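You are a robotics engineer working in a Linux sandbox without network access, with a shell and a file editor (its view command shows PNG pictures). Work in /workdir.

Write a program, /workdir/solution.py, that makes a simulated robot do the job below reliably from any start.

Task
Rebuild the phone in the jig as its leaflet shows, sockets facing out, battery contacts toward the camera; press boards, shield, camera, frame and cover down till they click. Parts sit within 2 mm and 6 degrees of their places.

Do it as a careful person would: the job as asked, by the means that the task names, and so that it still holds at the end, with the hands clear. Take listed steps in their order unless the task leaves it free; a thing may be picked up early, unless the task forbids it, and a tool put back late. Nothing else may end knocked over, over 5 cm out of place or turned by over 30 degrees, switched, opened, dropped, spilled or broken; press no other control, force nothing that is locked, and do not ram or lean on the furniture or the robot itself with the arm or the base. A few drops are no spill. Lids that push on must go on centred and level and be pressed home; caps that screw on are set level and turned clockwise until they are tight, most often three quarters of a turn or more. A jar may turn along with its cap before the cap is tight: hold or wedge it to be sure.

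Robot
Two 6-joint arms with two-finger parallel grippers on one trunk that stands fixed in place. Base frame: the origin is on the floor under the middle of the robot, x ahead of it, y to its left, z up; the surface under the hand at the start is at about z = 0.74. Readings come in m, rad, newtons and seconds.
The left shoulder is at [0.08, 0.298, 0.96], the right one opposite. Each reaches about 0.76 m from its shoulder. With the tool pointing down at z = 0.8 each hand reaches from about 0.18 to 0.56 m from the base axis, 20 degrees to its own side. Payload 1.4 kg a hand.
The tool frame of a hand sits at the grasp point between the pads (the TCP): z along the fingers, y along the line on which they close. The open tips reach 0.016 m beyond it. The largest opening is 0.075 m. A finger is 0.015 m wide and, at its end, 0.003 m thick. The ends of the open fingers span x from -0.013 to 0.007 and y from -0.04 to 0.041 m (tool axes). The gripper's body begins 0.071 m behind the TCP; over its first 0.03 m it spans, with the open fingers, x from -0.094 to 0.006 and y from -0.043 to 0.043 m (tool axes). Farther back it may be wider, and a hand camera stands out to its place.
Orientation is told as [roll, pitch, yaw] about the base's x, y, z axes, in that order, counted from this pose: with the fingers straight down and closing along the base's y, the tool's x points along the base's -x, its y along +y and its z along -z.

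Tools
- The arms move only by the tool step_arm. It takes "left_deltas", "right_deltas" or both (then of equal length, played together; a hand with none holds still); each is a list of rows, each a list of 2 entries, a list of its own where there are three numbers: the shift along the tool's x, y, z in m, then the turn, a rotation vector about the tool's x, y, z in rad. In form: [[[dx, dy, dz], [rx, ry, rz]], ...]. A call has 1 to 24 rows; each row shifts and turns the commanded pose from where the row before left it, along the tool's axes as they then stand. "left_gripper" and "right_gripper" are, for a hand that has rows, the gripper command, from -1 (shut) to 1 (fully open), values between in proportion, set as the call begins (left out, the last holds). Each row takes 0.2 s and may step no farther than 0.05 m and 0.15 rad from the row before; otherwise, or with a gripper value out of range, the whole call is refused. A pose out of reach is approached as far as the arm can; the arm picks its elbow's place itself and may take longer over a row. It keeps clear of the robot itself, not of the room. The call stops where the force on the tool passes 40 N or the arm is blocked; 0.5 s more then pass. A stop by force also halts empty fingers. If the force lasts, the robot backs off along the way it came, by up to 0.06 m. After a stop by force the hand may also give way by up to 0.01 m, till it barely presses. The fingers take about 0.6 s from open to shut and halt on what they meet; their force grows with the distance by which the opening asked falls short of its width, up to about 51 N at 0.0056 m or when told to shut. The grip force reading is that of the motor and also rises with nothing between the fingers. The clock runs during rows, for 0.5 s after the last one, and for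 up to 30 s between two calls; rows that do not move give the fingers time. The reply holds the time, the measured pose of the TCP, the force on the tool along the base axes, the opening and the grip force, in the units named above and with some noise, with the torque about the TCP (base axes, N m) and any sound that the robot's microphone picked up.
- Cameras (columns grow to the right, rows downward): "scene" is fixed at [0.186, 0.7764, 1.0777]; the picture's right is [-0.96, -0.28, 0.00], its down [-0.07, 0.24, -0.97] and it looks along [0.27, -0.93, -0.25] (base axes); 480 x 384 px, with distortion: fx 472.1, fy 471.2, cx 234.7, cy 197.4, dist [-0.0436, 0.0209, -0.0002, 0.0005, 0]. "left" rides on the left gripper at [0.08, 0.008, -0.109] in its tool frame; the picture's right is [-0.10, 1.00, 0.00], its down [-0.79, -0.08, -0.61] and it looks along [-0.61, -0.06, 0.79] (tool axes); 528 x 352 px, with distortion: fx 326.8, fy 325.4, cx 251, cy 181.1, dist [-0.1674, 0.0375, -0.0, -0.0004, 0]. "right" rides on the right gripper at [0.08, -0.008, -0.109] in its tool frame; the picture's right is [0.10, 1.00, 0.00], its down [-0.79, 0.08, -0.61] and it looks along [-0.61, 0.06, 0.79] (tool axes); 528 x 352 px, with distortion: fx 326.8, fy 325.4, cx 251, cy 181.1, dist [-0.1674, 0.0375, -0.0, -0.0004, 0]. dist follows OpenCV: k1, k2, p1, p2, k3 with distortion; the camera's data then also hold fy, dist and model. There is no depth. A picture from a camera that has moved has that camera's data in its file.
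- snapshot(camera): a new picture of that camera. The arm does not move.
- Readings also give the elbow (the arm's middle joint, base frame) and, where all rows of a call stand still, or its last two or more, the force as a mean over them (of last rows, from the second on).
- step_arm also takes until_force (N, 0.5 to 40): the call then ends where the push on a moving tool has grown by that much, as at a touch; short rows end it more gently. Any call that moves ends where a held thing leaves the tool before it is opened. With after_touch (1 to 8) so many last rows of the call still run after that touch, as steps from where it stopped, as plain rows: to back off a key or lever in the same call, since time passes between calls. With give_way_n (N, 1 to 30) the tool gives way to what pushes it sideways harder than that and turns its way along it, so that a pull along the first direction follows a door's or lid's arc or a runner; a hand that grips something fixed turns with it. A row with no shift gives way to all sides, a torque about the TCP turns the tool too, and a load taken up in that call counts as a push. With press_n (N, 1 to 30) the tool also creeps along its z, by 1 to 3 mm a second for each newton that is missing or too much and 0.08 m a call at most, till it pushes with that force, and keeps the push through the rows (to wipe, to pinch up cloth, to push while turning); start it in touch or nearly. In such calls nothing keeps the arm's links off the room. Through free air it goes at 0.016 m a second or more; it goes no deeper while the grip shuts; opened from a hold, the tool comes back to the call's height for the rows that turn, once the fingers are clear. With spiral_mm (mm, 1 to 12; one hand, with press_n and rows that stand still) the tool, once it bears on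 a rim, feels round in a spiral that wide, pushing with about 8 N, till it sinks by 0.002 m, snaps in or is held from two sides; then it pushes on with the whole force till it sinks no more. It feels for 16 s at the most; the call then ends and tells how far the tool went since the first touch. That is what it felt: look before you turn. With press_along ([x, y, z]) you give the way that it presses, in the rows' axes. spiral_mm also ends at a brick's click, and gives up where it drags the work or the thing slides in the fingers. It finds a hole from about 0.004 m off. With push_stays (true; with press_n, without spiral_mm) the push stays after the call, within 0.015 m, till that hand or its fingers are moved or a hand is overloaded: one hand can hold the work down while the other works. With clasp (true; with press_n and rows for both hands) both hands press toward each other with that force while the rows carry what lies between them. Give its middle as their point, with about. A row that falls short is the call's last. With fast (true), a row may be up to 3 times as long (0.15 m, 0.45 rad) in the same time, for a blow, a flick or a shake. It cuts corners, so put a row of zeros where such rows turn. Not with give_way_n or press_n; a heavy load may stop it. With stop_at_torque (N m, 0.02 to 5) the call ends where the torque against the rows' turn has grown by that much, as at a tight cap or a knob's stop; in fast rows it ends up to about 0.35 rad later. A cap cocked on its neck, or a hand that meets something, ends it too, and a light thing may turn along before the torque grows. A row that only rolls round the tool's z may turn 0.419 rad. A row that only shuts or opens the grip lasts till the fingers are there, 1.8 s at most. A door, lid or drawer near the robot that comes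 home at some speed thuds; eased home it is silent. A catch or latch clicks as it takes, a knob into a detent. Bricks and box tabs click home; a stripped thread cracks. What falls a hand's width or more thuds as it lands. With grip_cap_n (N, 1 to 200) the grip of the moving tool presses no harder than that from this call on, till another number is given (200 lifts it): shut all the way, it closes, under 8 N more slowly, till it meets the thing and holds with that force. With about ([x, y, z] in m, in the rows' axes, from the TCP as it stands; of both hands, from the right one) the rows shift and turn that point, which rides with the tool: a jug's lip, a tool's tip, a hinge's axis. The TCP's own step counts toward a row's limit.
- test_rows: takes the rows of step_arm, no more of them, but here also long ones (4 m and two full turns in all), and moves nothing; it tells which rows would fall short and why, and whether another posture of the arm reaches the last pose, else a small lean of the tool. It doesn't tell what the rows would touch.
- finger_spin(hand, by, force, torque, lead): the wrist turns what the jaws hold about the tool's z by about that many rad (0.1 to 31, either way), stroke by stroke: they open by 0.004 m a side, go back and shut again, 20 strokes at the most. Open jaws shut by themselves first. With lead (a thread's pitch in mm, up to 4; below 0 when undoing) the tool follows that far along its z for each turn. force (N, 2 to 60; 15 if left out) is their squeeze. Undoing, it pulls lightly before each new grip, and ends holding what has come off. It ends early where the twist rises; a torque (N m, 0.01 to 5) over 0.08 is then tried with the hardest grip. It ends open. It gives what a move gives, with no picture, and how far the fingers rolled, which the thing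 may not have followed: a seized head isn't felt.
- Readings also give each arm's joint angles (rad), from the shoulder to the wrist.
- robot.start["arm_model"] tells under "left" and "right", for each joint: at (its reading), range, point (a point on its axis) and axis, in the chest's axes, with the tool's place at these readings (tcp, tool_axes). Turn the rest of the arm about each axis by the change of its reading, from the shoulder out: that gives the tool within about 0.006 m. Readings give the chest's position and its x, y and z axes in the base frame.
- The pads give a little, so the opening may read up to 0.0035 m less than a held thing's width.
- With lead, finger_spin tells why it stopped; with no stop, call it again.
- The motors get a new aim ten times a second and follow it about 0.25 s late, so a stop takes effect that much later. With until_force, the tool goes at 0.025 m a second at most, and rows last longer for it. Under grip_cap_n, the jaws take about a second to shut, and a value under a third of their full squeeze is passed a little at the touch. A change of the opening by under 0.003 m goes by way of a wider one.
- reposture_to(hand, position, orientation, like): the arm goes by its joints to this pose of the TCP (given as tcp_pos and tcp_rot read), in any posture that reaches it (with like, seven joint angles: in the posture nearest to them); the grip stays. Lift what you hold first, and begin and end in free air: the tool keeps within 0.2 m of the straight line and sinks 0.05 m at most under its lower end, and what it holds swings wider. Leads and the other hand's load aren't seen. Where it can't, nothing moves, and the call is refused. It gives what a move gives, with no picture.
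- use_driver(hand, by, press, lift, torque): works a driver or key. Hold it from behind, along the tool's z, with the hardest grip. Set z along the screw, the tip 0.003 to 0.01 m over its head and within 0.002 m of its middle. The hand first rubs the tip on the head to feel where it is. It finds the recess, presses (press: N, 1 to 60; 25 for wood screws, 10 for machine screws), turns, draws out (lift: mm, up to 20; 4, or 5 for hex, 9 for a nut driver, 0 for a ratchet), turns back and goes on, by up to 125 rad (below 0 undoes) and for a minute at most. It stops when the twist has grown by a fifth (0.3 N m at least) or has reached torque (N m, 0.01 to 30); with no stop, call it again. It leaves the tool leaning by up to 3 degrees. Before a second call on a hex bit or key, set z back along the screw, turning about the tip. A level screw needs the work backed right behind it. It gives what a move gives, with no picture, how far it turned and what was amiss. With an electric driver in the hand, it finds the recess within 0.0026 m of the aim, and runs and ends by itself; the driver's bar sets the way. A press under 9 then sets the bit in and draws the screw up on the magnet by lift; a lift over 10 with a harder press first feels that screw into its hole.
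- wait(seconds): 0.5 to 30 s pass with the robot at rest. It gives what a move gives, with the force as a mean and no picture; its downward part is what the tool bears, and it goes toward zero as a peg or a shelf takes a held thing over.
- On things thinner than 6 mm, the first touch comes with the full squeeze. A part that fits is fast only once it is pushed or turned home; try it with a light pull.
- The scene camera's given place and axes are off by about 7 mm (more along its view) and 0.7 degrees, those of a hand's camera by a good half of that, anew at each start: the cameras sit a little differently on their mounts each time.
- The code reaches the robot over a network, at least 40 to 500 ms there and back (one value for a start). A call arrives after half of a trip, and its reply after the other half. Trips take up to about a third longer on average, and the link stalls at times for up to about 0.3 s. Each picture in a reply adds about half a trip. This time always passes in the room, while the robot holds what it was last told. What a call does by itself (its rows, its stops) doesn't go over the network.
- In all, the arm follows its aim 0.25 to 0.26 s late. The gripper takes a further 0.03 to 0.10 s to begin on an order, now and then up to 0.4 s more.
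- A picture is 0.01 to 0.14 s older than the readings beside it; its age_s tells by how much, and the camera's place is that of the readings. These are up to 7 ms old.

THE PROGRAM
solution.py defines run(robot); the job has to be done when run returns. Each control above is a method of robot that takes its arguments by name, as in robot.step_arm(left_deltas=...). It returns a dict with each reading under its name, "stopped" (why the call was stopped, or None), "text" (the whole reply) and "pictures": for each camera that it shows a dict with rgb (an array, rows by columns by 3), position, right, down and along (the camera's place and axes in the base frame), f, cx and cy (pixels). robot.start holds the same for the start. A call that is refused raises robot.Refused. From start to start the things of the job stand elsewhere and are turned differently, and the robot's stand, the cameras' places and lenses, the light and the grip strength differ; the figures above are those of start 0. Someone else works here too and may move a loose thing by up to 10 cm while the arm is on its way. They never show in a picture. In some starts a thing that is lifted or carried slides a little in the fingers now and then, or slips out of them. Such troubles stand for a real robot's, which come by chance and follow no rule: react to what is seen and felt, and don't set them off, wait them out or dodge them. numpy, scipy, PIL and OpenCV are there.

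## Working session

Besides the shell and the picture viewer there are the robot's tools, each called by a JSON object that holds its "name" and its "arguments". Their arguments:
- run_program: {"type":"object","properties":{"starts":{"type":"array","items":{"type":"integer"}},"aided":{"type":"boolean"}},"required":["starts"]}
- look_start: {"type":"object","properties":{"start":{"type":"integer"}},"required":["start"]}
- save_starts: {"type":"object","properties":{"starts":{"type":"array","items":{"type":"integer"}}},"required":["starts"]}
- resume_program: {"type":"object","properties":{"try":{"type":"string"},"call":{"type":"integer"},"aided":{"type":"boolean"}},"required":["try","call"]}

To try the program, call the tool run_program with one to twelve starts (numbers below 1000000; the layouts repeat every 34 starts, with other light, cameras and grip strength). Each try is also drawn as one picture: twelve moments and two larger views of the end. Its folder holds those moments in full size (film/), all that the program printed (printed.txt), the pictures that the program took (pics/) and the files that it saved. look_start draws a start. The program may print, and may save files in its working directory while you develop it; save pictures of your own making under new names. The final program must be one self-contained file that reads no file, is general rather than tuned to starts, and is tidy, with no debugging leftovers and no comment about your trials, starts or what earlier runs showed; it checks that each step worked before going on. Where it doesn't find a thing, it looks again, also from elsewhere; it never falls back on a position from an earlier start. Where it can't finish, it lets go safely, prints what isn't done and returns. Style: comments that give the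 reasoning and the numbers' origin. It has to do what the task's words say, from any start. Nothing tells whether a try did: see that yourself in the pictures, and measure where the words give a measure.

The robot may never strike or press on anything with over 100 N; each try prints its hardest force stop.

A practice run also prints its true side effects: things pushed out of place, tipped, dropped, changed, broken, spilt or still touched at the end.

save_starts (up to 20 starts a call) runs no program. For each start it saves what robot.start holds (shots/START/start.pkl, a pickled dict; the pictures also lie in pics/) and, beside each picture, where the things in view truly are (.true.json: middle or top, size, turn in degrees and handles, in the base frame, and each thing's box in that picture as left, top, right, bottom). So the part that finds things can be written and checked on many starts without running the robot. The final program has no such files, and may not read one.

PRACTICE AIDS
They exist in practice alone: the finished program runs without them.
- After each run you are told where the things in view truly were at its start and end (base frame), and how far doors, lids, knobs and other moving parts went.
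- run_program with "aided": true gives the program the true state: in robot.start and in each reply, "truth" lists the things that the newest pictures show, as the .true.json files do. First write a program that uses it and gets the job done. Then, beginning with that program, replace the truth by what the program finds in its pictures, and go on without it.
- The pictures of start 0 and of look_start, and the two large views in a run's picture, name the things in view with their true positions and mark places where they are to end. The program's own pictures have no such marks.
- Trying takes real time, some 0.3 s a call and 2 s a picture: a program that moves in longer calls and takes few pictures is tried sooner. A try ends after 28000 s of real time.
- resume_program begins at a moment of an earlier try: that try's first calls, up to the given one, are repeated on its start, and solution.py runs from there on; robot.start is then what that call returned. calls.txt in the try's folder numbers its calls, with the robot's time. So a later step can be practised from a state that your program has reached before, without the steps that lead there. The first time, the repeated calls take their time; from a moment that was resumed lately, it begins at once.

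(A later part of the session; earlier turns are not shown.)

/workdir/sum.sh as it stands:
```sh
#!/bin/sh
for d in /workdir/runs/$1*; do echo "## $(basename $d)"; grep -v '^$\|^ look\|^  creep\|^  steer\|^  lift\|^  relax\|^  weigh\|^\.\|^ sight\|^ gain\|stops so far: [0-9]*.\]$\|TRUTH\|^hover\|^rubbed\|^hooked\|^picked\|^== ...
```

```bash
cd /workdir; ls; wc -l src/*.py; ./sum.sh 069
```

```text
V2.pkl
__pycache__
ba.py
ba2.py
bc.py
build.sh
bz.py
dev.py
devh.py
e1.py
e60.py
ed.py
exp1.py
exp10.py
exp11.py
exp12.py
exp13.py
exp14.py
exp15.py
exp16.py
exp17.py
exp2.py
exp3.py
exp4.py
exp5.py
exp6.py
exp7.py
exp8.py
exp9.py
g1.py
g2.py
greyV2.pkl
jigV2.pkl
kin.py
layouts.pkl
m_all.py
m_finger.py
mk.sh
mk14.sh
models.py
mont.py
mx.sh
old
p1.py
p2.py
par.json
par2.json
par2a.json
picmap.py
pics
pm.py
pr1.pkl
pr1.py
prog.py
rect.py
runs
sh.sh
shots
solution.py
solution_fallback.py
src
start0
sum.sh
t24.py
t5.py
t_seek.py
t_seek2.py
tools.py
u1.py
u10.py
u11.py
u12.py
u13.py
u14.py
u15.py
u16.py
u17.py
u18.py
u19.py
u2.py
u20.py
u21.py
u22.py
u23.py
u24.py
u25.py
u26.py
u27.py
u28.py
u29.py
u3.py
u4.py
u5.py
u6.py
u7.py
u8.py
u9.py
v
vis.py
whiteV3.pkl
x1.py
zz.py
zz2.py
   96 src/a_geometry.py
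  211 src/b_shapes.py
  349 src/c_vision.py
  286 src/d_arm.py
  332 src/e_bench.py
  625 src/f_job.py
 1899 total
## 069_start136
pick[3] logic l25 snap[36] pop[37] OK:logic 0.4,2.1; Something has popped; pressing the logic again. snap[62] pick[66] shield l20 SETDOWN[84] pick[102] shield l20 snap[136] OK:shield 0.3,0.7; pick[147] buzzer l30 OK:buzzer 0.1,6.7; pick[205] camera l25 NUDGE[250] snap[270] OK:camera 0.2,2.0; pick[278] earphone l30 TAMP[292] OK:buzzer 0.6,0.6; OK:earphone 0.6,0.2; pick[342] port l20 snap[377] OK:port 0.3,2.1; pick[385] speaker l20 OK:speaker 0.2,0.5; pick[449] frame l35    [464] t=477.9 stopped in row 2 (left hand): the held thing left the tool; the commanded pose is now the mea stopped in row 2 (left hand): the held thing left the tool; the commanded pose is now the measured one RECOVER[464] 56.0 SEARCH[464]    [465] t=478.6 stopped in row 1 (left hand): the held thing left the tool; the commanded pose is now the mea stopped in row 1 (left hand): the held thing left the tool; the commanded pose is now the measured one RECOVER[465] 56.0 SEARCH[465] FOUND[470] [ 549.9 -104.   750.9    0.1    0.3 -118.2] pick[470] frame l35 pop[535] snap[539] OK:frame 0.0,0.3; The camera has popped out. NUDGE[553] snap[566] OK:camera 0.2,0.5; pick[575] battery left -90 20 NUDGE[693] OK:battery 0.4,1.2; pick[738] cover r35 snap[800] OK:cover 0.4,0.6; POPPED 0 missing [] END calls 810 real 1610 
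## 069_start137
pick[6] logic l35 snap[63] OK:logic 0.4,1.1; pick[72] shield l30 NUDGE[109] snap[126] OK:shield 0.2,1.1; pick[134] buzzer r35 pick[266] buzzer r30 OK:buzzer 0.3,6.6; pick[335] camera r35 snap[375] OK:camera 0.4,2.5; pick[384] earphone l40 TAMP[405] OK:buzzer 0.5,0.5; OK:earphone 0.6,0.2; pick[485] port l20 snap[528] OK:port 0.2,1.8; pick[537] speaker l20 OK:speaker 0.4,0.2; pick[610] frame r25 snap[681] OK:frame 0.0,0.1; pick[691] battery r20 OK:battery 0.5,1.6; pick[756] cover r25 snap[826] OK:cover 0.6,0.2; POPPED 0 missing [] END calls 836 real 1635 
## 069_start138
pick[12] logic l25 snap[54] OK:logic 0.2,0.8; pick[63] shield l25 NUDGE[144] snap[159] OK:shield 0.0,2.3; pick[168] buzzer l30 OK:buzzer 0.4,0.2; pick[224] camera l30 snap[269] OK:camera 0.3,3.0; pick[278] earphone l30 TAMP[303] OK:buzzer 0.5,0.3; OK:earphone 0.3,0.3; pick[366] port l20 snap[397] OK:port 0.4,4.7; pick[406] speaker l20 OK:speaker 0.4,0.3; pick[460] frame l20 snap[529] OK:frame 0.0,0.4; pick[539] battery left -90 20 OK:battery 0.3,1.7; pick[601] cover l30 snap[688] OK:cover 1.8,0.6; POPPED 0 missing [] END calls 699 real 1490 
## 069_start139
pick[6] logic l50 snap[49] OK:logic 0.1,0.7; pick[58] shield l50 NUDGE[137] snap[157] OK:shield 0.1,1.3; pick[166] buzzer r40 OK:buzzer 0.4,0.5; pick[244] camera l50 snap[289] OK:camera 0.4,1.1; pick[298] earphone l50 TAMP[315]    [327] t=424.3  ['left hand out of reach, approached as far as the arm can: row 1 (row 1: the arm is stretch OK:buzzer 0.8,0.4; OK:earphone 0.8,1.0; pick[442] port l35 snap[500] OK:port 0.5,1.8; pick[509] speaker l40 OK:speaker 0.4,0.2; pick[558] frame r30 snap[628] OK:frame 0.0,0.1; pick[637] battery right -90 20 SETDOWN[657] pick[675] battery r30 NUDGE[718] OK:battery 0.5,1.4; pick[744] cover r30 snap[822] OK:cover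 0.5,0.8; POPPED 0 missing [] END calls 832 real 1711 
## 069_start140
pick[6] logic l50 snap[47] OK:logic 0.2,0.4; pick[57] shield r45 NUDGE[122] snap[144] OK:shield 0.1,0.4; pick[152] buzzer r35 OK:buzzer 0.4,0.4; pick[203] camera r35 SETDOWN[233] pick[248] camera r35 SETDOWN[286] pick[302] camera r35 snap[337] OK:camera 0.2,1.1; pick[347] earphone r45 TAMP[365] OK:buzzer 0.5,0.7; OK:earphone 0.4,0.5; pick[442] port l30 snap[473] OK:port 0.2,1.5; pick[482] speaker r20 OK:speaker 0.2,0.2; pick[532] frame r25 snap[592] OK:frame 0.0,0.6; pick[601] battery right -90 20 SETDOWN[627] pick[651] battery r25 OK:battery 0.8,1.2; pick[721] cover r30 snap[814] OK:cover 0.5,0.5; POPPED 0 missing [] END calls 825 real 1725 
## 069_start141
pick[3] logic l40 snap[36] OK:logic 0.2,1.0; pick[45] shield l35 NUDGE[82] snap[90] OK:shield 0.1,2.7; pick[101] buzzer l45 OK:buzzer 0.1,6.4; pick[153] camera l45 snap[190] OK:camera 0.2,2.1; pick[199] earphone l45 TAMP[221] OK:buzzer 0.6,0.6; OK:earphone 0.1,0.6; pick[271] port l20 snap[300] OK:port 0.5,2.7; pick[308] speaker l25 OK:speaker 0.3,0.1; pick[387] frame r45 SETDOWN[406] pick[428] frame r45 pop[513] snap[514] OK:frame 0.0,0.2; The camera has popped out. NUDGE[528] snap[541] OK:camera 0.4,3.3; pick[549] battery r45 OK:battery 0.4,1.3; pick[594] cover r45 snap[671] OK:cover 0.1,0.3; POPPED 0 missing [] END calls 682 real 1546 
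## 069_start142
pick[3] logic l25 snap[36] OK:logic 0.4,0.6; pick[45] shield l20 NUDGE[115] snap[126] OK:shield 0.1,2.6; pick[134] buzzer l30 OK:buzzer 0.2,0.6; pick[174] camera l30 snap[222] OK:camera 0.2,2.1; pick[231] earphone l30 TAMP[259] OK:buzzer 0.5,0.5; pop[311] OK:earphone 0.4,1.8; Something has popped; pressing the logic again. Something has popped; pressing the shield again. Something has popped; pressing the camera again. snap[392] pick[396] port l20 snap[439] OK:port 0.1,2.1; pick[448] speaker l20 OK:speaker 0.5,0.3; pick[516] frame r30 snap[596] OK:frame 0.0,0.2; pick[606] battery r30 OK:battery 0.2,1.2; pick[668] cover r35 snap[734] OK:cover 3.6,0.9; POPPED 0 missing [] END calls 746 real 1431 
## 069_start145
pick[6] logic l50 SETDOWN[36] pick[64] logic r20 snap[99] OK:logic 0.4,1.1; pick[108] shield r50 NUDGE[161] snap[177] OK:shield 0.2,2.5; pick[186] buzzer r35 OK:buzzer 0.3,6.6; pick[245] camera r50 snap[308] OK:camera 0.5,2.1; pick[317] earphone l50 SETDOWN[334] pick[349] earphone r25 TAMP[372] OK:buzzer 0.5,0.6; OK:earphone 0.1,1.0; pick[431] port l40 snap[456] OK:port 0.5,1.3; pick[465] speaker r30 OK:speaker 0.5,0.3; pick[548] frame r20 snap[633] OK:frame 0.0,0.5; pick[643] battery r20 OK:battery 0.2,0.9; pick[719] cover r20 snap[809] OK:cover 1.4,0.8; POPPED 0 missing [] END calls 820 real 1692 
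## 069_start147
pick[6] logic l50 snap[44] OK:logic 0.4,0.6; pick[53] shield l50 no good hold of the shield RECOVER[65] 27.7 pick[69] shield l50 NUDGE[130] snap[137] OK:shield 0.3,1.3; pick[146] buzzer r40 OK:buzzer 0.4,6.4; pick[225] camera r45 snap[266] OK:camera 0.2,1.9; pick[276] earphone l50 no good hold of the earphone RECOVER[290] 16.7 pick[294] earphone l50 TAMP[312] OK:buzzer 0.9,0.3; SETDOWN[362] pick[387] earphone r40 OK:earphone 0.2,0.3; pick[448] port l35 snap[478] OK:port 0.4,1.0; pick[487] speaker r30 OK:speaker 0.5,0.2; pick[585] frame r25 snap[651] OK:frame 0.0,0.0; pick[660] battery right -90 20 SETDOWN[679] pick[694] battery r25 OK:battery 1.1,1.7; pick[764] cover r25    [789] t=1033.5 stopped in row 2 (right hand): the held thing left the tool; the commanded pose is now the m stopped in row 2 (right hand): the held thing left the tool; the commanded pose is now the measured one RECOVER[789] 55.9 SEARCH[789] FOUND[791] [ 578.8 -266.6  751.8   -0.1   -0.   -57.7] pick[791] cover r25 snap[868] OK:cover 0.8,0.6; POPPED 0 missing [] END calls 877 real 1808 
## 069_start149
pick[6] logic l50 snap[36] OK:logic 0.1,1.0; pick[45] shield l50 NUDGE[96] snap[122] OK:shield 0.1,1.5; pick[131] buzzer r35 OK:buzzer 0.2,6.6; pick[194] camera r45 snap[260] OK:camera 0.2,1.3; pick[270] earphone r50 TAMP[318] OK:buzzer 0.6,0.8; OK:earphone 0.2,0.3; pick[386] port l35 snap[425] OK:port 0.3,1.2; pick[434] speaker r30 OK:speaker 0.2,0.5; pick[519] frame r30 snap[605] OK:frame 0.0,0.2; pick[615] battery r30 OK:battery 0.6,1.4; pick[656] cover r30 snap[719] OK:cover 0.6,0.7; POPPED 0 missing [] END calls 728 real 1413 
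## 069_start157
pick[6] logic l50 NUDGE[66] pick[97] logic l45 NUDGE[142] pick[173] logic l45 SETDOWN[198] pick[215] logic l45 the jig is not to be seen RECOVER[226] 75.0 pick[226] logic l45 the jig has been moved RECOVER[238] 74.5 pick[238] logic l40 SETDOWN[266] pick[289] logic l40 the jig is not to be seen RECOVER[303] 75.0 pick[303] logic l40 the jig has been moved RECOVER[312] 75.0 pick[312] logic l40 the logic is not in its place RECOVER[420] 75.0 SEARCH[420] FOUND[422] [557.9  45.2 767.5  -1.9   2.9  91.5] pick[422] logic left 90 30 the logic is not where it was RECOVER[425] 18.1 Traceback (most recent call last):   File "/workdir/devh.py", line 162, in main     if m: J.install(m[0])           ~~~~~~~~~^^^^^^   File "/workdir/devh.py", line 106, in g     r=f(self,*a,**k)   File "/workdir/prog.py", line 1864, in install     raise Trouble(f"the {part.name} does not get into its place") prog.Trouble: the logic does not get into its place POPPED 0 missing ['logic', 'shield', 'buzzer', 'camera', 'earphone', 'port board', 'speaker', 'frame', 'batter END calls 425 real 1138 
## 069_start161
pick[3] logic l30 snap[36] OK:logic 0.1,0.5; pick[45] shield l25 NUDGE[99] snap[118] OK:shield 0.1,0.2; pick[126] buzzer l35 OK:buzzer 0.3,6.5; pick[177] camera l30 snap[206] OK:camera 0.2,2.0; pick[215] earphone l35 TAMP[234] the buzzer is not in its place RECOVER[272] 7.7 OK:earphone 0.4,0.3; SEARCH[343] FOUND[351] [627.7  36.9 739.9  -0.2  -1.  -86.8] pick[351] buzzer l35 SETDOWN[421] pick[435] buzzer l35 OK:buzzer 0.3,6.7; pick[552] port l20 snap[608] OK:port 0.1,2.0; pick[616] speaker l20 OK:speaker 0.3,0.4; pick[685] frame l30 snap[761] OK:frame 0.0,0.7; pick[772] battery left -90 20 OK:battery 0.3,1.9; pick[837] cover l35 snap[912] OK:cover 0.5,0.6; POPPED 0 missing [] END calls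 923 real 1949 
```

```bash
cd /workdir; cat src/f_job.py
```

```text
# ---------------------------------------------------------------------------------------------
# The job.

class Grasp:
    """Which arm takes a part, and how: the hand's pose in the part's axes."""

    SQUEEZE = 3.0       # mm by which the opening asked falls short of the part's width, at 9 N a mm

    def __init__(self, arm, part, heading, tilt):
        self.arm, self.part, self.heading = arm, part, heading
        self.width = part.widths[heading // 90 % 2]
        self.hand = pose(axes=tool_axes(90 + heading, tilt))
        self.tip = np.r_[part.hold, np.mean(part.tips)]
        if part.round:
            # It touches the pads along one upright line, and is squeezed out once the top of that leaves them.
            # So the pads' corner, 1.4 mm up the fingers, is put where that point lies equally far inside both of its edges.
            lean = np.radians(tilt)
            self.tip[1] = (part.height - self.tip[2] - 1.4 * np.cos(lean)) * np.tan(lean - np.pi / 4) + 1.4 * np.sin(lean)
        self.hand[:3, 3] = self.tip - self.hand[:3, :3] @ TIP


def levelled(at):
    return pose(at[:3, 3], yaw=yaw_of(at))


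class Job:
    IN_JIG = spread((0.9, 0.9, 0.15), (0.2, 0.15, 0.6))     # the phone has 1.3 mm of play there
    BEYOND = 3.5        # mm by which a lid starts beyond the phone, where the round corners leave it room sideways
    FIRM = 3.5          # N upward at which something bears the hand; the joints' friction alone reads up to 2.5

    def __init__(self, robot):
        self.bench = Bench(robot)
        self.jig, self.chassis = self.bench.jig, self.bench.chassis
        self.buzzer = next(part for part in self.bench.parts if part.round)
        self.grasp = None       # the last one taken
        self.unseen = 0         # in how many pictures running the held part has not been made out
        self.popped = 0         # how many parts have popped out and not clicked in again
        self.tampings = 2       # how often the buzzer may still be levelled

    # Places

    def seat(self, part):
        return self.chassis.pose @ part.seat

    def offset(self, part):
        """A part's pose from its seat."""
        return inverse(self.seat(part)) @ (self.grasp.arm.camera(self.jig)[0] @ part.pose if part.carried else part.pose)

    def miss(self, part, goal):
        """The twist (mm and degrees) that the part's lead lacks of a pose given from the seat."""
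        return DEGREES * twist_between(self.offset(part) @ part.lead, goal @ part.lead)

    def tips_on(self, part):
        """Where the fingertips are on the held part."""
        return apply(inverse(part.pose) @ self.grasp.arm.fingers.pose, TIP)

    # Taking a part

    def plan(self, part, goals, site, headings):
        """The best grasp that reaches a part where it lies and at those goals, or None.

        An upright hand sees best and a bent elbow moves most finely. Past a tilt of 50 degrees
        the hand's camera would come down on the table.
        """
        options = []
        for arm, heading in itertools.product(self.bench.arms, headings):
            for tilt in range(20, 51, 5) if part.widths[heading // 90 % 2] else []:
                grasp, elbow = Grasp(arm, part, heading, tilt), 1.0
                for at, where in [(levelled(part.pose), part.site)] + [(goal, site) for goal in goals]:
                    tool = arm.tool_for(at @ grasp.hand, where)
                    if not arm.linkage.reaches(tool):
                        break
                    elbow = min(elbow, arm.linkage.solve(tool)[0][2])
                else:
                    options.append((tilt + abs(heading) / 10 + 40 * (1 - elbow) + 150 * max(0, 0.78 - elbow), grasp))
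        return min(options, key=lambda option: option[0])[1] if options else None

    def fetch(self, part):
        """Takes a part so that it can go into the phone; failing that, lays it down for the other arm, or better turned."""
        seat = self.seat(part)
        headings = (0, -90, 90) if part.name == "battery" else (0,)
        goals = [seat, seat @ part.entry(0)]
        errand = [self.seat(self.buzzer)] if part.name == "earphone socket" else []
        grasp = self.plan(part, goals + errand, self.jig, headings) or self.plan(part, goals, self.jig, headings)
        if grasp:
            return self.pick(grasp)
        for angle, (site, place) in itertools.product(sorted(range(-150, 151, 30), key=abs), self.resting_places(part)):
            goal = pose(place[:3, 3], yaw=yaw_of(seat) + angle)
            if angle and site is self.jig and part.half.max() > 15:
                continue
            grasp = self.plan(part, [goal], site, (0, -90, 90, 180))
            if grasp:
                self.pick(grasp)
                return self.set_down(part, goal @ grasp.hand, site, place)
        raise Trouble(f"the {part.name} is out of reach")

    def resting_places(self, part):
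        """Where a part can be laid down, the best place first.

        Both arms reach the battery's bay while that is empty; the logic board lies across it. Else a
        large part has its posts, and a small one the free patch amid the white board.
        """
        board, large = next(board for board in self.bench.boards if part in board.layout), part.half.max() > 15
        places = [(board, board.base.pose @ (part.home if large else pose((10, 20, 5.6))))]
        if board is self.bench.boards[0] and not any(other.lid for other in self.bench.built):
            places.insert(0, (self.jig, self.chassis.pose @ pose((0, -16, 5.1) if large else (-4.4, -15.6, 3.1))))
        return places

    def look_at(self, arm, part):
        """Looks at a part that is to be taken. If it is not where it was, it counts as lost."""
        site, fix = part.site, part.site.fix
        for _ in range(2):
            view = self.bench.look(arm, site)
            if view.trusted and view.support(part) + view.gain(part) > 0.3:
                return
        if not view.trusted:
            self.bench.resight(arm, site)
            if site.fix is not fix:
                raise Trouble(f"the {site.base.name} has been moved")
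        self.lose(part)

    @staticmethod
    def lose(part):
        part.site.give_up(part)
        part.mistaken.append(part.pose)
        raise Trouble(f"the {part.name} is not where it was")

    def pick(self, grasp):
        bench, arm, part, site = self.bench, grasp.arm, grasp.part, grasp.part.site
        self.grasp, self.unseen = grasp, 0
        bench.take_turn(arm)
        bench.acquaint(arm, site)
        # In the phone, and round the logic board's can, the fingers have only 2.5 mm a side.
        gap = grasp.width + (4 if site is self.jig and part.half.max() < 15 else 4.5 if part.hold[0] > 5 else 8)
        low, high = part.tips
        wide = grasp.width > 30
        window = np.array([1, 3 if wide else 0.85 if part.round else 1.1 if part.half.max() < 8 else 1.6, 0.35 * (high - low), 1.5, 0.6 if wide else 1.2, 1.5])

        def target(height):
            return arm.tool_for(raised(levelled(part.pose) @ grasp.hand, height), site)

        def tips():
            return levelled(part.pose) @ pose(grasp.tip, yaw=grasp.heading)

        def astray():
            return apply(inverse(tips()) @ arm.hand(site), TIP) / window[:3]

        arm.travel(target(45), gap)
        self.look_at(arm, part)
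        arm.shift(target(13))
        arm.creep(target(7), tips(), (1.5, 2, 2, 2, 2, 2))
        self.look_at(arm, part)
        for _ in range(8):
            arm.creep(target(0), tips(), window)
            self.look_at(arm, part)
            if (np.abs(astray()) < [1.6, 1.3, 1.3]).all():
                break
        else:
            raise Trouble(f"the fingers do not come to rest at the {part.name}")
        arm.grip(grasp.width - grasp.SQUEEZE)
        # Closing may slide the part; in the phone it may also right it.
        part.spread = spread((1, 1, 0.5), (4, 4, 3)) if site is self.jig else spread((1, 1, 0.12), (1, 1, 2))
        bench.look(arm, site)
        part.misses = 0 if self.holds() else part.misses + 1
        if part.misses or np.abs(astray()[:2]).max() > 2.5 or not -3 < astray()[2] < 2:
            # From down here the camera cannot tell how far it has been pushed, so the next try starts from above.
            arm.grip(gap)
            part.spread = part.spread + spread((2, 2, 0.1), (1, 1, 4))
            if part.misses > 1:
                self.lose(part)
            raise Trouble(f"no good hold of the {part.name}")
        site.give_up(part)
        part.sprung = False
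        part.pose, part.former, part.carried, arm.held = inverse(arm.camera(site)[0]) @ part.pose, None, True, part
        part.spread = part.spread + spread(0.15, 0.7)
        arm.lift()

    def holds(self):
        """On a part the pads give by about a third of the squeeze; on nothing the jaws come to the opening asked."""
        return -0.7 * Grasp.SQUEEZE < self.grasp.arm.gap - self.grasp.width < 1.5

    def let_go(self, part, site):
        """Ends the push first, as fingertips that bear on a board may drag it out of its catches when they open."""
        arm = self.grasp.arm
        part.pose, arm.held = arm.camera(site)[0] @ part.pose, None
        part.spread = spread((1, 1, 0.7), (4, 4, 3))
        site.receive(part)
        arm.relax()
        arm.loosen()
        arm.lift()

    def set_down(self, part, hand, site, place):
        """Lays the held part down at that place, with the hand turned as in that pose."""
        arm, bench = self.grasp.arm, self.bench

        def target(height):
            at = hand @ inverse(arm.fingers.pose) @ part.pose
            lowest = min(apply(at, part.corners)[:, 2].min(), apply(hand, TIP)[2])
            return arm.tool_for(pose([*(place[:2, 3] - at[:2, 3]), place[2, 3] - lowest + height]) @ hand, site)

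        bench.acquaint(arm, site)
        arm.travel(target(45))
        bench.look(arm, site)
        arm.shift(target(13))
        for height in (6, 0.5):
            arm.creep(target(height), place, (1.5, 1.5, 1, 2, 2, 2))
            bench.look(arm, site)
        self.let_go(part, site)
        part.pose = pose([*part.pose[:2, 3], place[2, 3]], yaw=yaw_of(part.pose))
        part.spread = spread((2, 2, 0.1), (0.5, 0.5, 5))

    def lay_aside(self, part):
        """It is laid as it is to go into the phone, but a long part rather as its posts stand."""
        arm, options = self.grasp.arm, []
        for site, place in self.resting_places(part):
            turns = [pose(place[:3, 3], yaw=yaw_of(self.seat(part))), place]
            options += [(at @ self.grasp.hand, site, place) for at in (turns[::-1] if part.half.max() > 25 else turns)]
        self.set_down(part, *max(options, key=lambda option: arm.linkage.reaches(arm.tool_for(*option[:2]))))

    # Putting it in

    def jolt(self):
        """When touched, the phone may shift in the jig; it is never far from its middle."""
        if self.grasp.part.name == "frame":
            return      # the little that the frame leaves in view of the chassis would only mislead
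        chassis, base = self.chassis, self.jig.base.pose
        chassis.pose = base @ from_twist(0.85 * to_twist(inverse(base) @ chassis.pose))
        chassis.spread = 0.72 * chassis.spread + 0.28 * self.IN_JIG

    def look_in(self, arm):
        part = arm.held
        if arm.pushing:
            self.jolt()
        if arm.pushing and part:
            # What is pushed on may swivel between the pads.
            part.spread = part.spread + self.bench.slide(arm, spread(0, (1.5, 0, 0)))
        view = self.bench.look(arm, self.jig)
        if part and not self.holds():
            raise Trouble(f"the {part.name} has left the fingers")
        self.unseen = self.unseen + 1 if part and view.support(part) < 0.25 else 0

    def clicked(self, part):
        """Whether the part in work has snapped in. Which part a pop comes from is not to be heard, so pops are counted."""
        while self.bench.sounds:
            sound = self.bench.sounds.pop(0)
            if sound == "snap" and part.press and not part.clicked:
                part.clicked = True
            else:
                self.popped = max(0, self.popped + (sound == "pop") - (sound == "snap"))
        return part.clicked

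    @staticmethod
    def window(part):
        """How closely a part is steered: the pockets' bevelled rims take it in from about 0.6 mm off."""
        return np.r_[0.6, 0.9 if part.lid else 0.6, 1.5, 1.2, np.minimum(1.5, np.degrees(0.4 / part.half))]

    def hover(self, arm, part, exactly=None):
        """Brings the part to 2.5 mm over the rim, or exactly to a height. Gives False if the hold will not do."""
        def target(height):
            hand = self.seat(part) @ part.entry(height, self.BEYOND) @ inverse(part.pose) @ arm.fingers.pose
            return arm.tool_for(hand, self.jig)

        def well_held():
            slid = DEGREES * to_twist(inverse(part.pose) @ arm.fingers.pose @ inverse(self.grasp.hand))
            return (self.tips_on(part)[2] > part.tips[0] - 1 and np.abs(slid[3:]).max() < 12 and self.unseen < 3
                    and lean_of(target(0) @ pose(axes=DOWN)) < 58 and arm.linkage.reaches(pose([-12, 0, 0]) @ target(0)))

        self.bench.acquaint(arm, self.jig)
        if not well_held():
            return False
        arm.travel(target(45))
        self.look_in(arm)
        if not well_held():
            return False
        arm.shift(target(part.rim + 14))
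        arm.creep(target(part.rim + 8), self.seat(part) @ part.lead, (1.5, 2, 2, 2, 2, 2))
        self.look_in(arm)
        stages = [(part.rim + 2.5, self.window(part) * [1.3, 1.6, 1.3, 1, 1, 1])]
        if exactly:
            stages.append((exactly, self.window(part) * [0.7, 0.8, 0.55, 1, 1, 1]))
        for height, window in stages:
            for turns in range(6):
                if not well_held():
                    return False
                arm.creep(target(height), self.seat(part) @ part.lead, window)
                self.look_in(arm)
                if self.clicked(part) or (np.abs(self.miss(part, part.entry(height, self.BEYOND))) < (1.4 + 0.15 * turns) * window).all():
                    break
            else:
                raise Trouble(f"the {part.name} does not come to rest over its place")
        return True

    def steer(self, arm, part, goal, steps, firm=FIRM, low=-np.inf, shutting=False):
        """Steers the held part toward a pose, or till it is that low, and looks.

        It goes down only by about 1 mm a step, and only till something bears it.
        """
        arm.pushing = True
        window = self.window(part) * [0.6, 0.6, 0.3, 0.7, 1, 1]
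        lead = pose([*part.hold, 0]) if shutting else part.lead
        for _ in range(steps):
            miss, borne = DEGREES * twist_between(self.offset(part) @ lead, goal @ lead), arm.force[2]
            miss[3] *= not shutting
            # A reading below 0 tells that the joints' friction has to be turned round first, at about 0.3 N a mm.
< truncated lines 306-325 >
... turns in range(16):
            x, y, z = self.offset(part)[:3, 3]
            aside = max(abs(x), abs(y) - swept)
            sunk = max(0.45, min(0.7, 0.4 + 0.04 * turns) * part.rim, 1.07 * part.rim - self.tips_on(part)[2] + 0.3)
            lows = lows + 1 if z < sunk and abs(x) < 1.2 and aside < 2.5 else 0
            if self.clicked(part) or lows > 2 or z < sunk and aside < 0.6 + 0.3 * (part.rim - z) + 0.03 * turns:
                return
            if aside > 5:
                break
            arrived = max(abs(x), abs(y - aim)) < 0.8
            stays += arrived and arm.force[2] > self.FIRM
            if swept or stays > 2:
                if not aims:
                    return
                aim = aims.pop(0)
                swept = max(swept, abs(aim))
            depth = 1.5 if arrived or swept else 0.4
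            self.steer(arm, part, pose([0, aim, min(z, part.rim) - depth]), 5, self.FIRM + 0.2 * min(turns, 8), sunk - 0.2)
        raise Trouble(f"the {part.name} does not go in")

    def hook_on(self, arm, part):
        """Lowers a lid's far wall behind the phone and draws it back, so that the round corners centre it. Then shuts it."""
        self.steer(arm, part, part.entry(part.rim - 2, self.BEYOND), 14)
        for turns in range(7):
            x, y, z = -self.miss(part, np.eye(4))[:3]
            low = z < part.rim - 0.6
            if self.clicked(part) or y < 0.7 and abs(x) < 0.55 + 0.1 * turns and (low or turns > 2):
                break
            if y < -2.5 or abs(x) > 4 or turns == 6:
                raise Trouble(f"the {part.name} does not go on")
            # A wall that is not yet below the rim would pass over it, so it is only brought near.
            self.steer(arm, part, part.entry(part.rim - 2, -1.6 if low else 0.8), 6, self.FIRM + 0.4 * turns)
        # The hand does not turn for this: with its far edge borne, the lid swivels between the pads.
        # A third of the grip lets it do so easily; the full one would lever that edge down on the camera and pop it.
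        arm.ease(9)
        for height in (4, 0.5, -1):
            self.steer(arm, part, pose([0, -0.7, height]), 7, shutting=True)       # drawn back a little, to keep the far wall in touch

    def push(self, arm, sideways, down):
        arm.bear(self.chassis.pose[:3, :3] @ [*sideways, -down])

    def tamp(self, arm, part, under):
        """Presses on another part with the level underside of the held one. Gives False if that has slid in the fingers."""
        seat, rim = part.seat, part.rim
        part.seat, part.rim = raised(under.seat, under.height), 0.7
        try:
            if not self.hover(arm, part):
                return False
            # Once in touch it is not steered any more, as rubbing would tip the other part.
            self.steer(arm, part, np.eye(4), 8, low=0.8)
            for force in (1.5, 3, 4.5, 6):
                if arm.force[2] < self.FIRM + 1:
                    self.push(arm, (0, 0), force)
            arm.lift()
            return True
        finally:
            part.seat, part.rim = seat, rim

    def level_buzzer(self, arm, part):
        """The buzzer's ring is tapered, and holds it at whatever slant the opening fingers leave it: up to 8 degrees."""
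        buzzer = self.buzzer
        while self.tampings and buzzer in self.bench.built:
            self.tampings -= 1
            if not self.tamp(arm, part, buzzer):
                return
            self.bench.single_out(buzzer)
            self.check(arm, buzzer)
            if self.done(buzzer):
                self.tampings *= lean_of(self.offset(buzzer)) > 3
                self.accept(buzzer)

    def insert(self, part):
        arm = self.grasp.arm
        if part.name == "earphone socket":
            self.level_buzzer(arm, part)
        # The shield is so low that the fingers reach its underside. Opening on the logic board, they would pop
        # both. So it is let go just over its fence, gently lest the pads flick it, and is pressed afterwards.
        loose = part.name == "shield"
        if not self.hover(arm, part, part.rim + 1.1 if loose else None):
            return self.lay_aside(part)
        if loose:
            arm.ease(2)
        else:
            (self.hook_on if part.lid else self.rub_in)(arm, part)
            # It is pressed while the fingers still keep it from turning.
            for force in (1.5, 3, 5):
                if part.press and not self.clicked(part):
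                    self.push(arm, (0, 0), force)
        self.let_go(part, self.jig)
        self.check(arm, part)

    # Checking and mending

    def inspect(self, arm, part):
        """Measures a part in the phone from two sides; from one alone, farther and higher look alike. Gives whether it is there."""
        self.jolt()
        self.jolt()
        part.pose, part.spread = self.seat(part), spread((1, 1, 0.7), (4, 4, 3))
        point, views = self.seat(part)[:3, 3], []
        inward = -35 if arm.side == "left" else 35
        surely = self.clicked(part) or part.sprung
        for distance, heading in ((150, 0), (150, inward), (200, inward / 2), (200, -inward / 2)):
            if len(views) < 2 and self.bench.overlook(arm, point, distance + part.half[1], heading):
                view = self.bench.look(arm, self.jig)
                if view.support(self.jig.base, self.chassis) > 0.42 and (surely or view.support(part) + view.gain(part) > 0.3):
                    views.append(view)
        if self.clicked(part) and not self.popped:
            return True
        if not surely and (not views or np.mean([view.gain(part) for view in views]) < 0.025):
            return False

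        # With one side on the rim a part's top is off by only 2 or 3 px, so each way of lying is tried by itself.
        seat = inverse(self.chassis.pose) @ self.seat(part)
        rocks = part.round      # the buzzer does, about its middle, by 0.115 rad, till its edge meets the floor
        merit, at, at_spread = self.bench.weigh(part, views, seat, spread((0.5, 0.5, 0.15), (1, 1, 2)))
        fits = [(merit + 3, at, at_spread)]       # the best of eight wrong guesses gains up to 3 by chance
        if not rocks or np.linalg.norm(self.offset(part)[:3, 3]) > 1:
            fits.append(self.bench.weigh(part, views, inverse(self.chassis.pose) @ part.pose, spread(0.3, 1)))
        for angle in np.radians(range(0, 360, 45)):
            way = np.array([np.cos(angle), np.sin(angle), 0])
            slope = 0.115 if rocks else part.rim / (2 * np.hypot(*(way[:2] * part.half)))
            guess = seat @ pose((way + [0, 0, part.rim / 2]) * (not rocks), turn(slope * np.cross(way, [0, 0, 1])))
            fits.append(self.bench.weigh(part, views, guess, spread((0.4, 0.4, 0.2), 0.7) if rocks else spread((0.7, 0.7, 0.2), (2, 2, 5))))
        _, at, part.spread = max(fits, key=lambda fit: fit[0])
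        part.pose = self.chassis.pose @ at
        return True

    def check(self, arm, part):
        if not self.inspect(arm, part):
            self.jig.give_up(part)
            raise Trouble(f"the {part.name} is not in its place")

    def within(self, part, shift, height):
        """The task allows 2 mm and 6 degrees; a quarter of that is left for the error of measuring."""
        miss = DEGREES * to_twist(self.offset(part))
        lean = min(4, np.degrees(1.2 / part.half.max()) + 0.5) * height
        turned = abs(miss[5])
        if part.round:      # the buzzer is levelled afterwards
            lean, turned = 9 * height, 0
        return np.hypot(*miss[:2]) < shift + part.lid and miss[2] < height and np.hypot(*miss[3:5]) < lean and turned < 4.5 * height

    def touch(self, part, aside=(0, 0)):
        """Sets the shut fingertips on a part in the phone, rather those of the arm that is there already. Gives the arm."""
        at = self.chassis.pose @ self.bench.built[part] if part in self.bench.built else part.pose
        point = apply(at, part.press or (*aside, part.height))
        options = itertools.product(range(20, 51, 5), self.bench.arms)
        for tilt, arm in sorted(options, key=lambda option: option[0] + 16 * (option[1] is not self.grasp.arm)):
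            hand = pose(axes=tool_axes(90 + yaw_of(self.chassis.pose), tilt))
            hand[:3, 3] = point - hand[:3, :3] @ TIP
            if arm.linkage.reaches(pose([15, 0, 0]) @ arm.tool_for(hand, self.jig)):
                break
        else:
            raise Trouble(f"the {part.name} is out of reach")
        self.bench.take_turn(arm)
        self.bench.acquaint(arm, self.jig)
        arm.travel(arm.tool_for(raised(hand, 45), self.jig), 0)
        self.look_in(arm)
        arm.shift(arm.tool_for(raised(hand, 13), self.jig))
        for height, window in ((6, 1.5), (2.5, 1), (0.6, 1)):
            arm.creep(arm.tool_for(raised(hand, height), self.jig), pose(point), (window, window, window, 3, 3, 3))
            if height > 1:
                self.look_in(arm)
        return arm

    def nudge(self, part):
        """Rubs a part toward its seat with the fingertips, and presses it down; a loose one on its higher side."""
        away = self.offset(part)
        arm = self.touch(part, 0.45 * part.half * away[2, :2] / max(np.linalg.norm(away[2, :2]), 0.05))
        way = -(away[:2, 3] - part.height * away[:2, 2])
        way /= max(np.linalg.norm(way), 0.5)
        # From 8 N on, a push on the shield levers the logic board out of its catches. Only the lids take more.
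        steps = [(0, 2.5), (1.5, 2.5), (2.5, 3), (3, 3.5), (0, 4.5)] + [(0, 6)] * bool(part.press) + [(0, 9), (0, 12)] * part.lid
        for sideways, force in steps:
            if not self.clicked(part):
                self.push(arm, sideways * way, force)
        arm.lift()
        self.check(arm, part)

    def refasten(self):
        """After a pop, measures the parts with catches that lie open. One that has sprung up is to be put in anew.

        If all seem to be in their places, they are pressed till as many have clicked again.
        """
        fastened = [part for part in self.bench.parts if part.press and part in self.bench.built]
        lids = [part for part in fastened if part.lid]
        if lids:
            fastened = [part for part in fastened if part.seat[2, 3] + part.height > lids[-1].seat[2, 3] + lids[-1].height - 0.1]
        for part in fastened:
            if self.popped:
                self.bench.single_out(part)
                self.inspect(self.grasp.arm, part)
                if not self.within(part, 1.5, 0.8):
                    return self.unfasten(part)
                self.bench.build_in(part)
        for part in fastened:
            if self.popped:
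                print(f"Something has popped; pressing the {part.name} again.")
                arm = self.touch(part)
                for force in (2.5, 4, 5.5):
                    self.clicked(part)
                    if self.popped:
                        self.push(arm, (0, 0), force)
                arm.lift()
                self.clicked(part)

    def unfasten(self, part):
        print(f"The {part.name} has popped out.")
        part.clicked, part.sprung, self.popped = False, True, self.popped - 1

    def recover(self, part):
        """Gets the hands clear after a step has failed. A part that has left the fingers counts as lost."""
        for arm in self.bench.arms:
            if arm.held and not self.holds():
                part.pose, part.carried, arm.held = arm.camera(self.jig)[0] @ part.pose, False, None
            if arm.held and self.clicked(part):
                self.let_go(part, self.jig)
            elif arm.tool[2, 3] < CRUISE - 20:
                if not arm.held and self.grasp and self.holds():
                    arm.loosen()
                arm.lift()

    def done(self, part):
        """A part clicks only in its place, so a click counts for more than a measurement."""
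        if part.press:
            return self.clicked(part) and self.within(part, 3, 2.5)
        return self.within(part, 1.5, 1)

    def accept(self, part):
        if part.name == "frame":
            self.chassis.pose = levelled(part.pose) @ inverse(part.seat)
        miss = DEGREES * to_twist(self.offset(part))
        angle = np.linalg.norm(miss[3:5] if part.round else miss[3:])
        print(f"The {part.name} {'has clicked in' if part.clicked else 'lies'} {np.linalg.norm(miss[:3]):.1f} mm and {angle:.1f} degrees off its place.")
        self.bench.build_in(part)

    def install(self, part):
        """Works on a part till it is seen in its place, and has clicked if it is to."""
        nudged = failed = False
        for _ in range(24):
            try:
                if failed:
                    failed = False
                    self.recover(part)
                elif part in self.bench.built:
                    return self.refasten()
                elif part.carried:
                    nudged = False
                    self.insert(part)
                elif part.site is None:
                    if not (self.bench.search(part) or self.bench.search(part)):
                        break
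                elif part.site is not self.jig:
                    self.fetch(part)
                elif self.done(part):
                    self.accept(part)
                elif part.clicked and self.popped:
                    self.unfasten(part)
                elif self.within(part, 3, 3.5) and not part.clicked and not nudged:
                    nudged = True
                    self.nudge(part)
                else:
                    self.fetch(part)
            except Trouble as trouble:
                print(trouble)
                failed = True
        raise Trouble(f"the {part.name} does not get into its place")

    def missing(self):
        return [part for part in self.bench.parts if part not in self.bench.built]

    def rebuild(self):
        """Always takes up the first part that is missing, as one may also pop or be knocked out again."""
        for _ in range(2 * len(self.bench.parts)):
            if self.missing():
                self.install(self.missing()[0])

    def withdraw(self):
        """Lays down what is still held, and takes both hands away. A move that is stopped is tried again."""
        for arm, _ in itertools.product(self.bench.arms, range(3)):
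            try:
                if arm.held and self.holds():
                    self.lay_aside(arm.held)
                self.bench.park(arm)
            except Trouble as trouble:
                print(trouble)


def run(robot):
    job = Job(robot)
    try:
        job.bench.survey()
        job.rebuild()
    except Trouble as trouble:
        print(trouble)
    job.withdraw()
    if job.missing():
        print("Not in the phone: " + ", ".join(part.name for part in job.missing()))
    elif job.popped:
        print("A part has popped and has not clicked in again.")
    else:
        print("The phone is rebuilt.")
```

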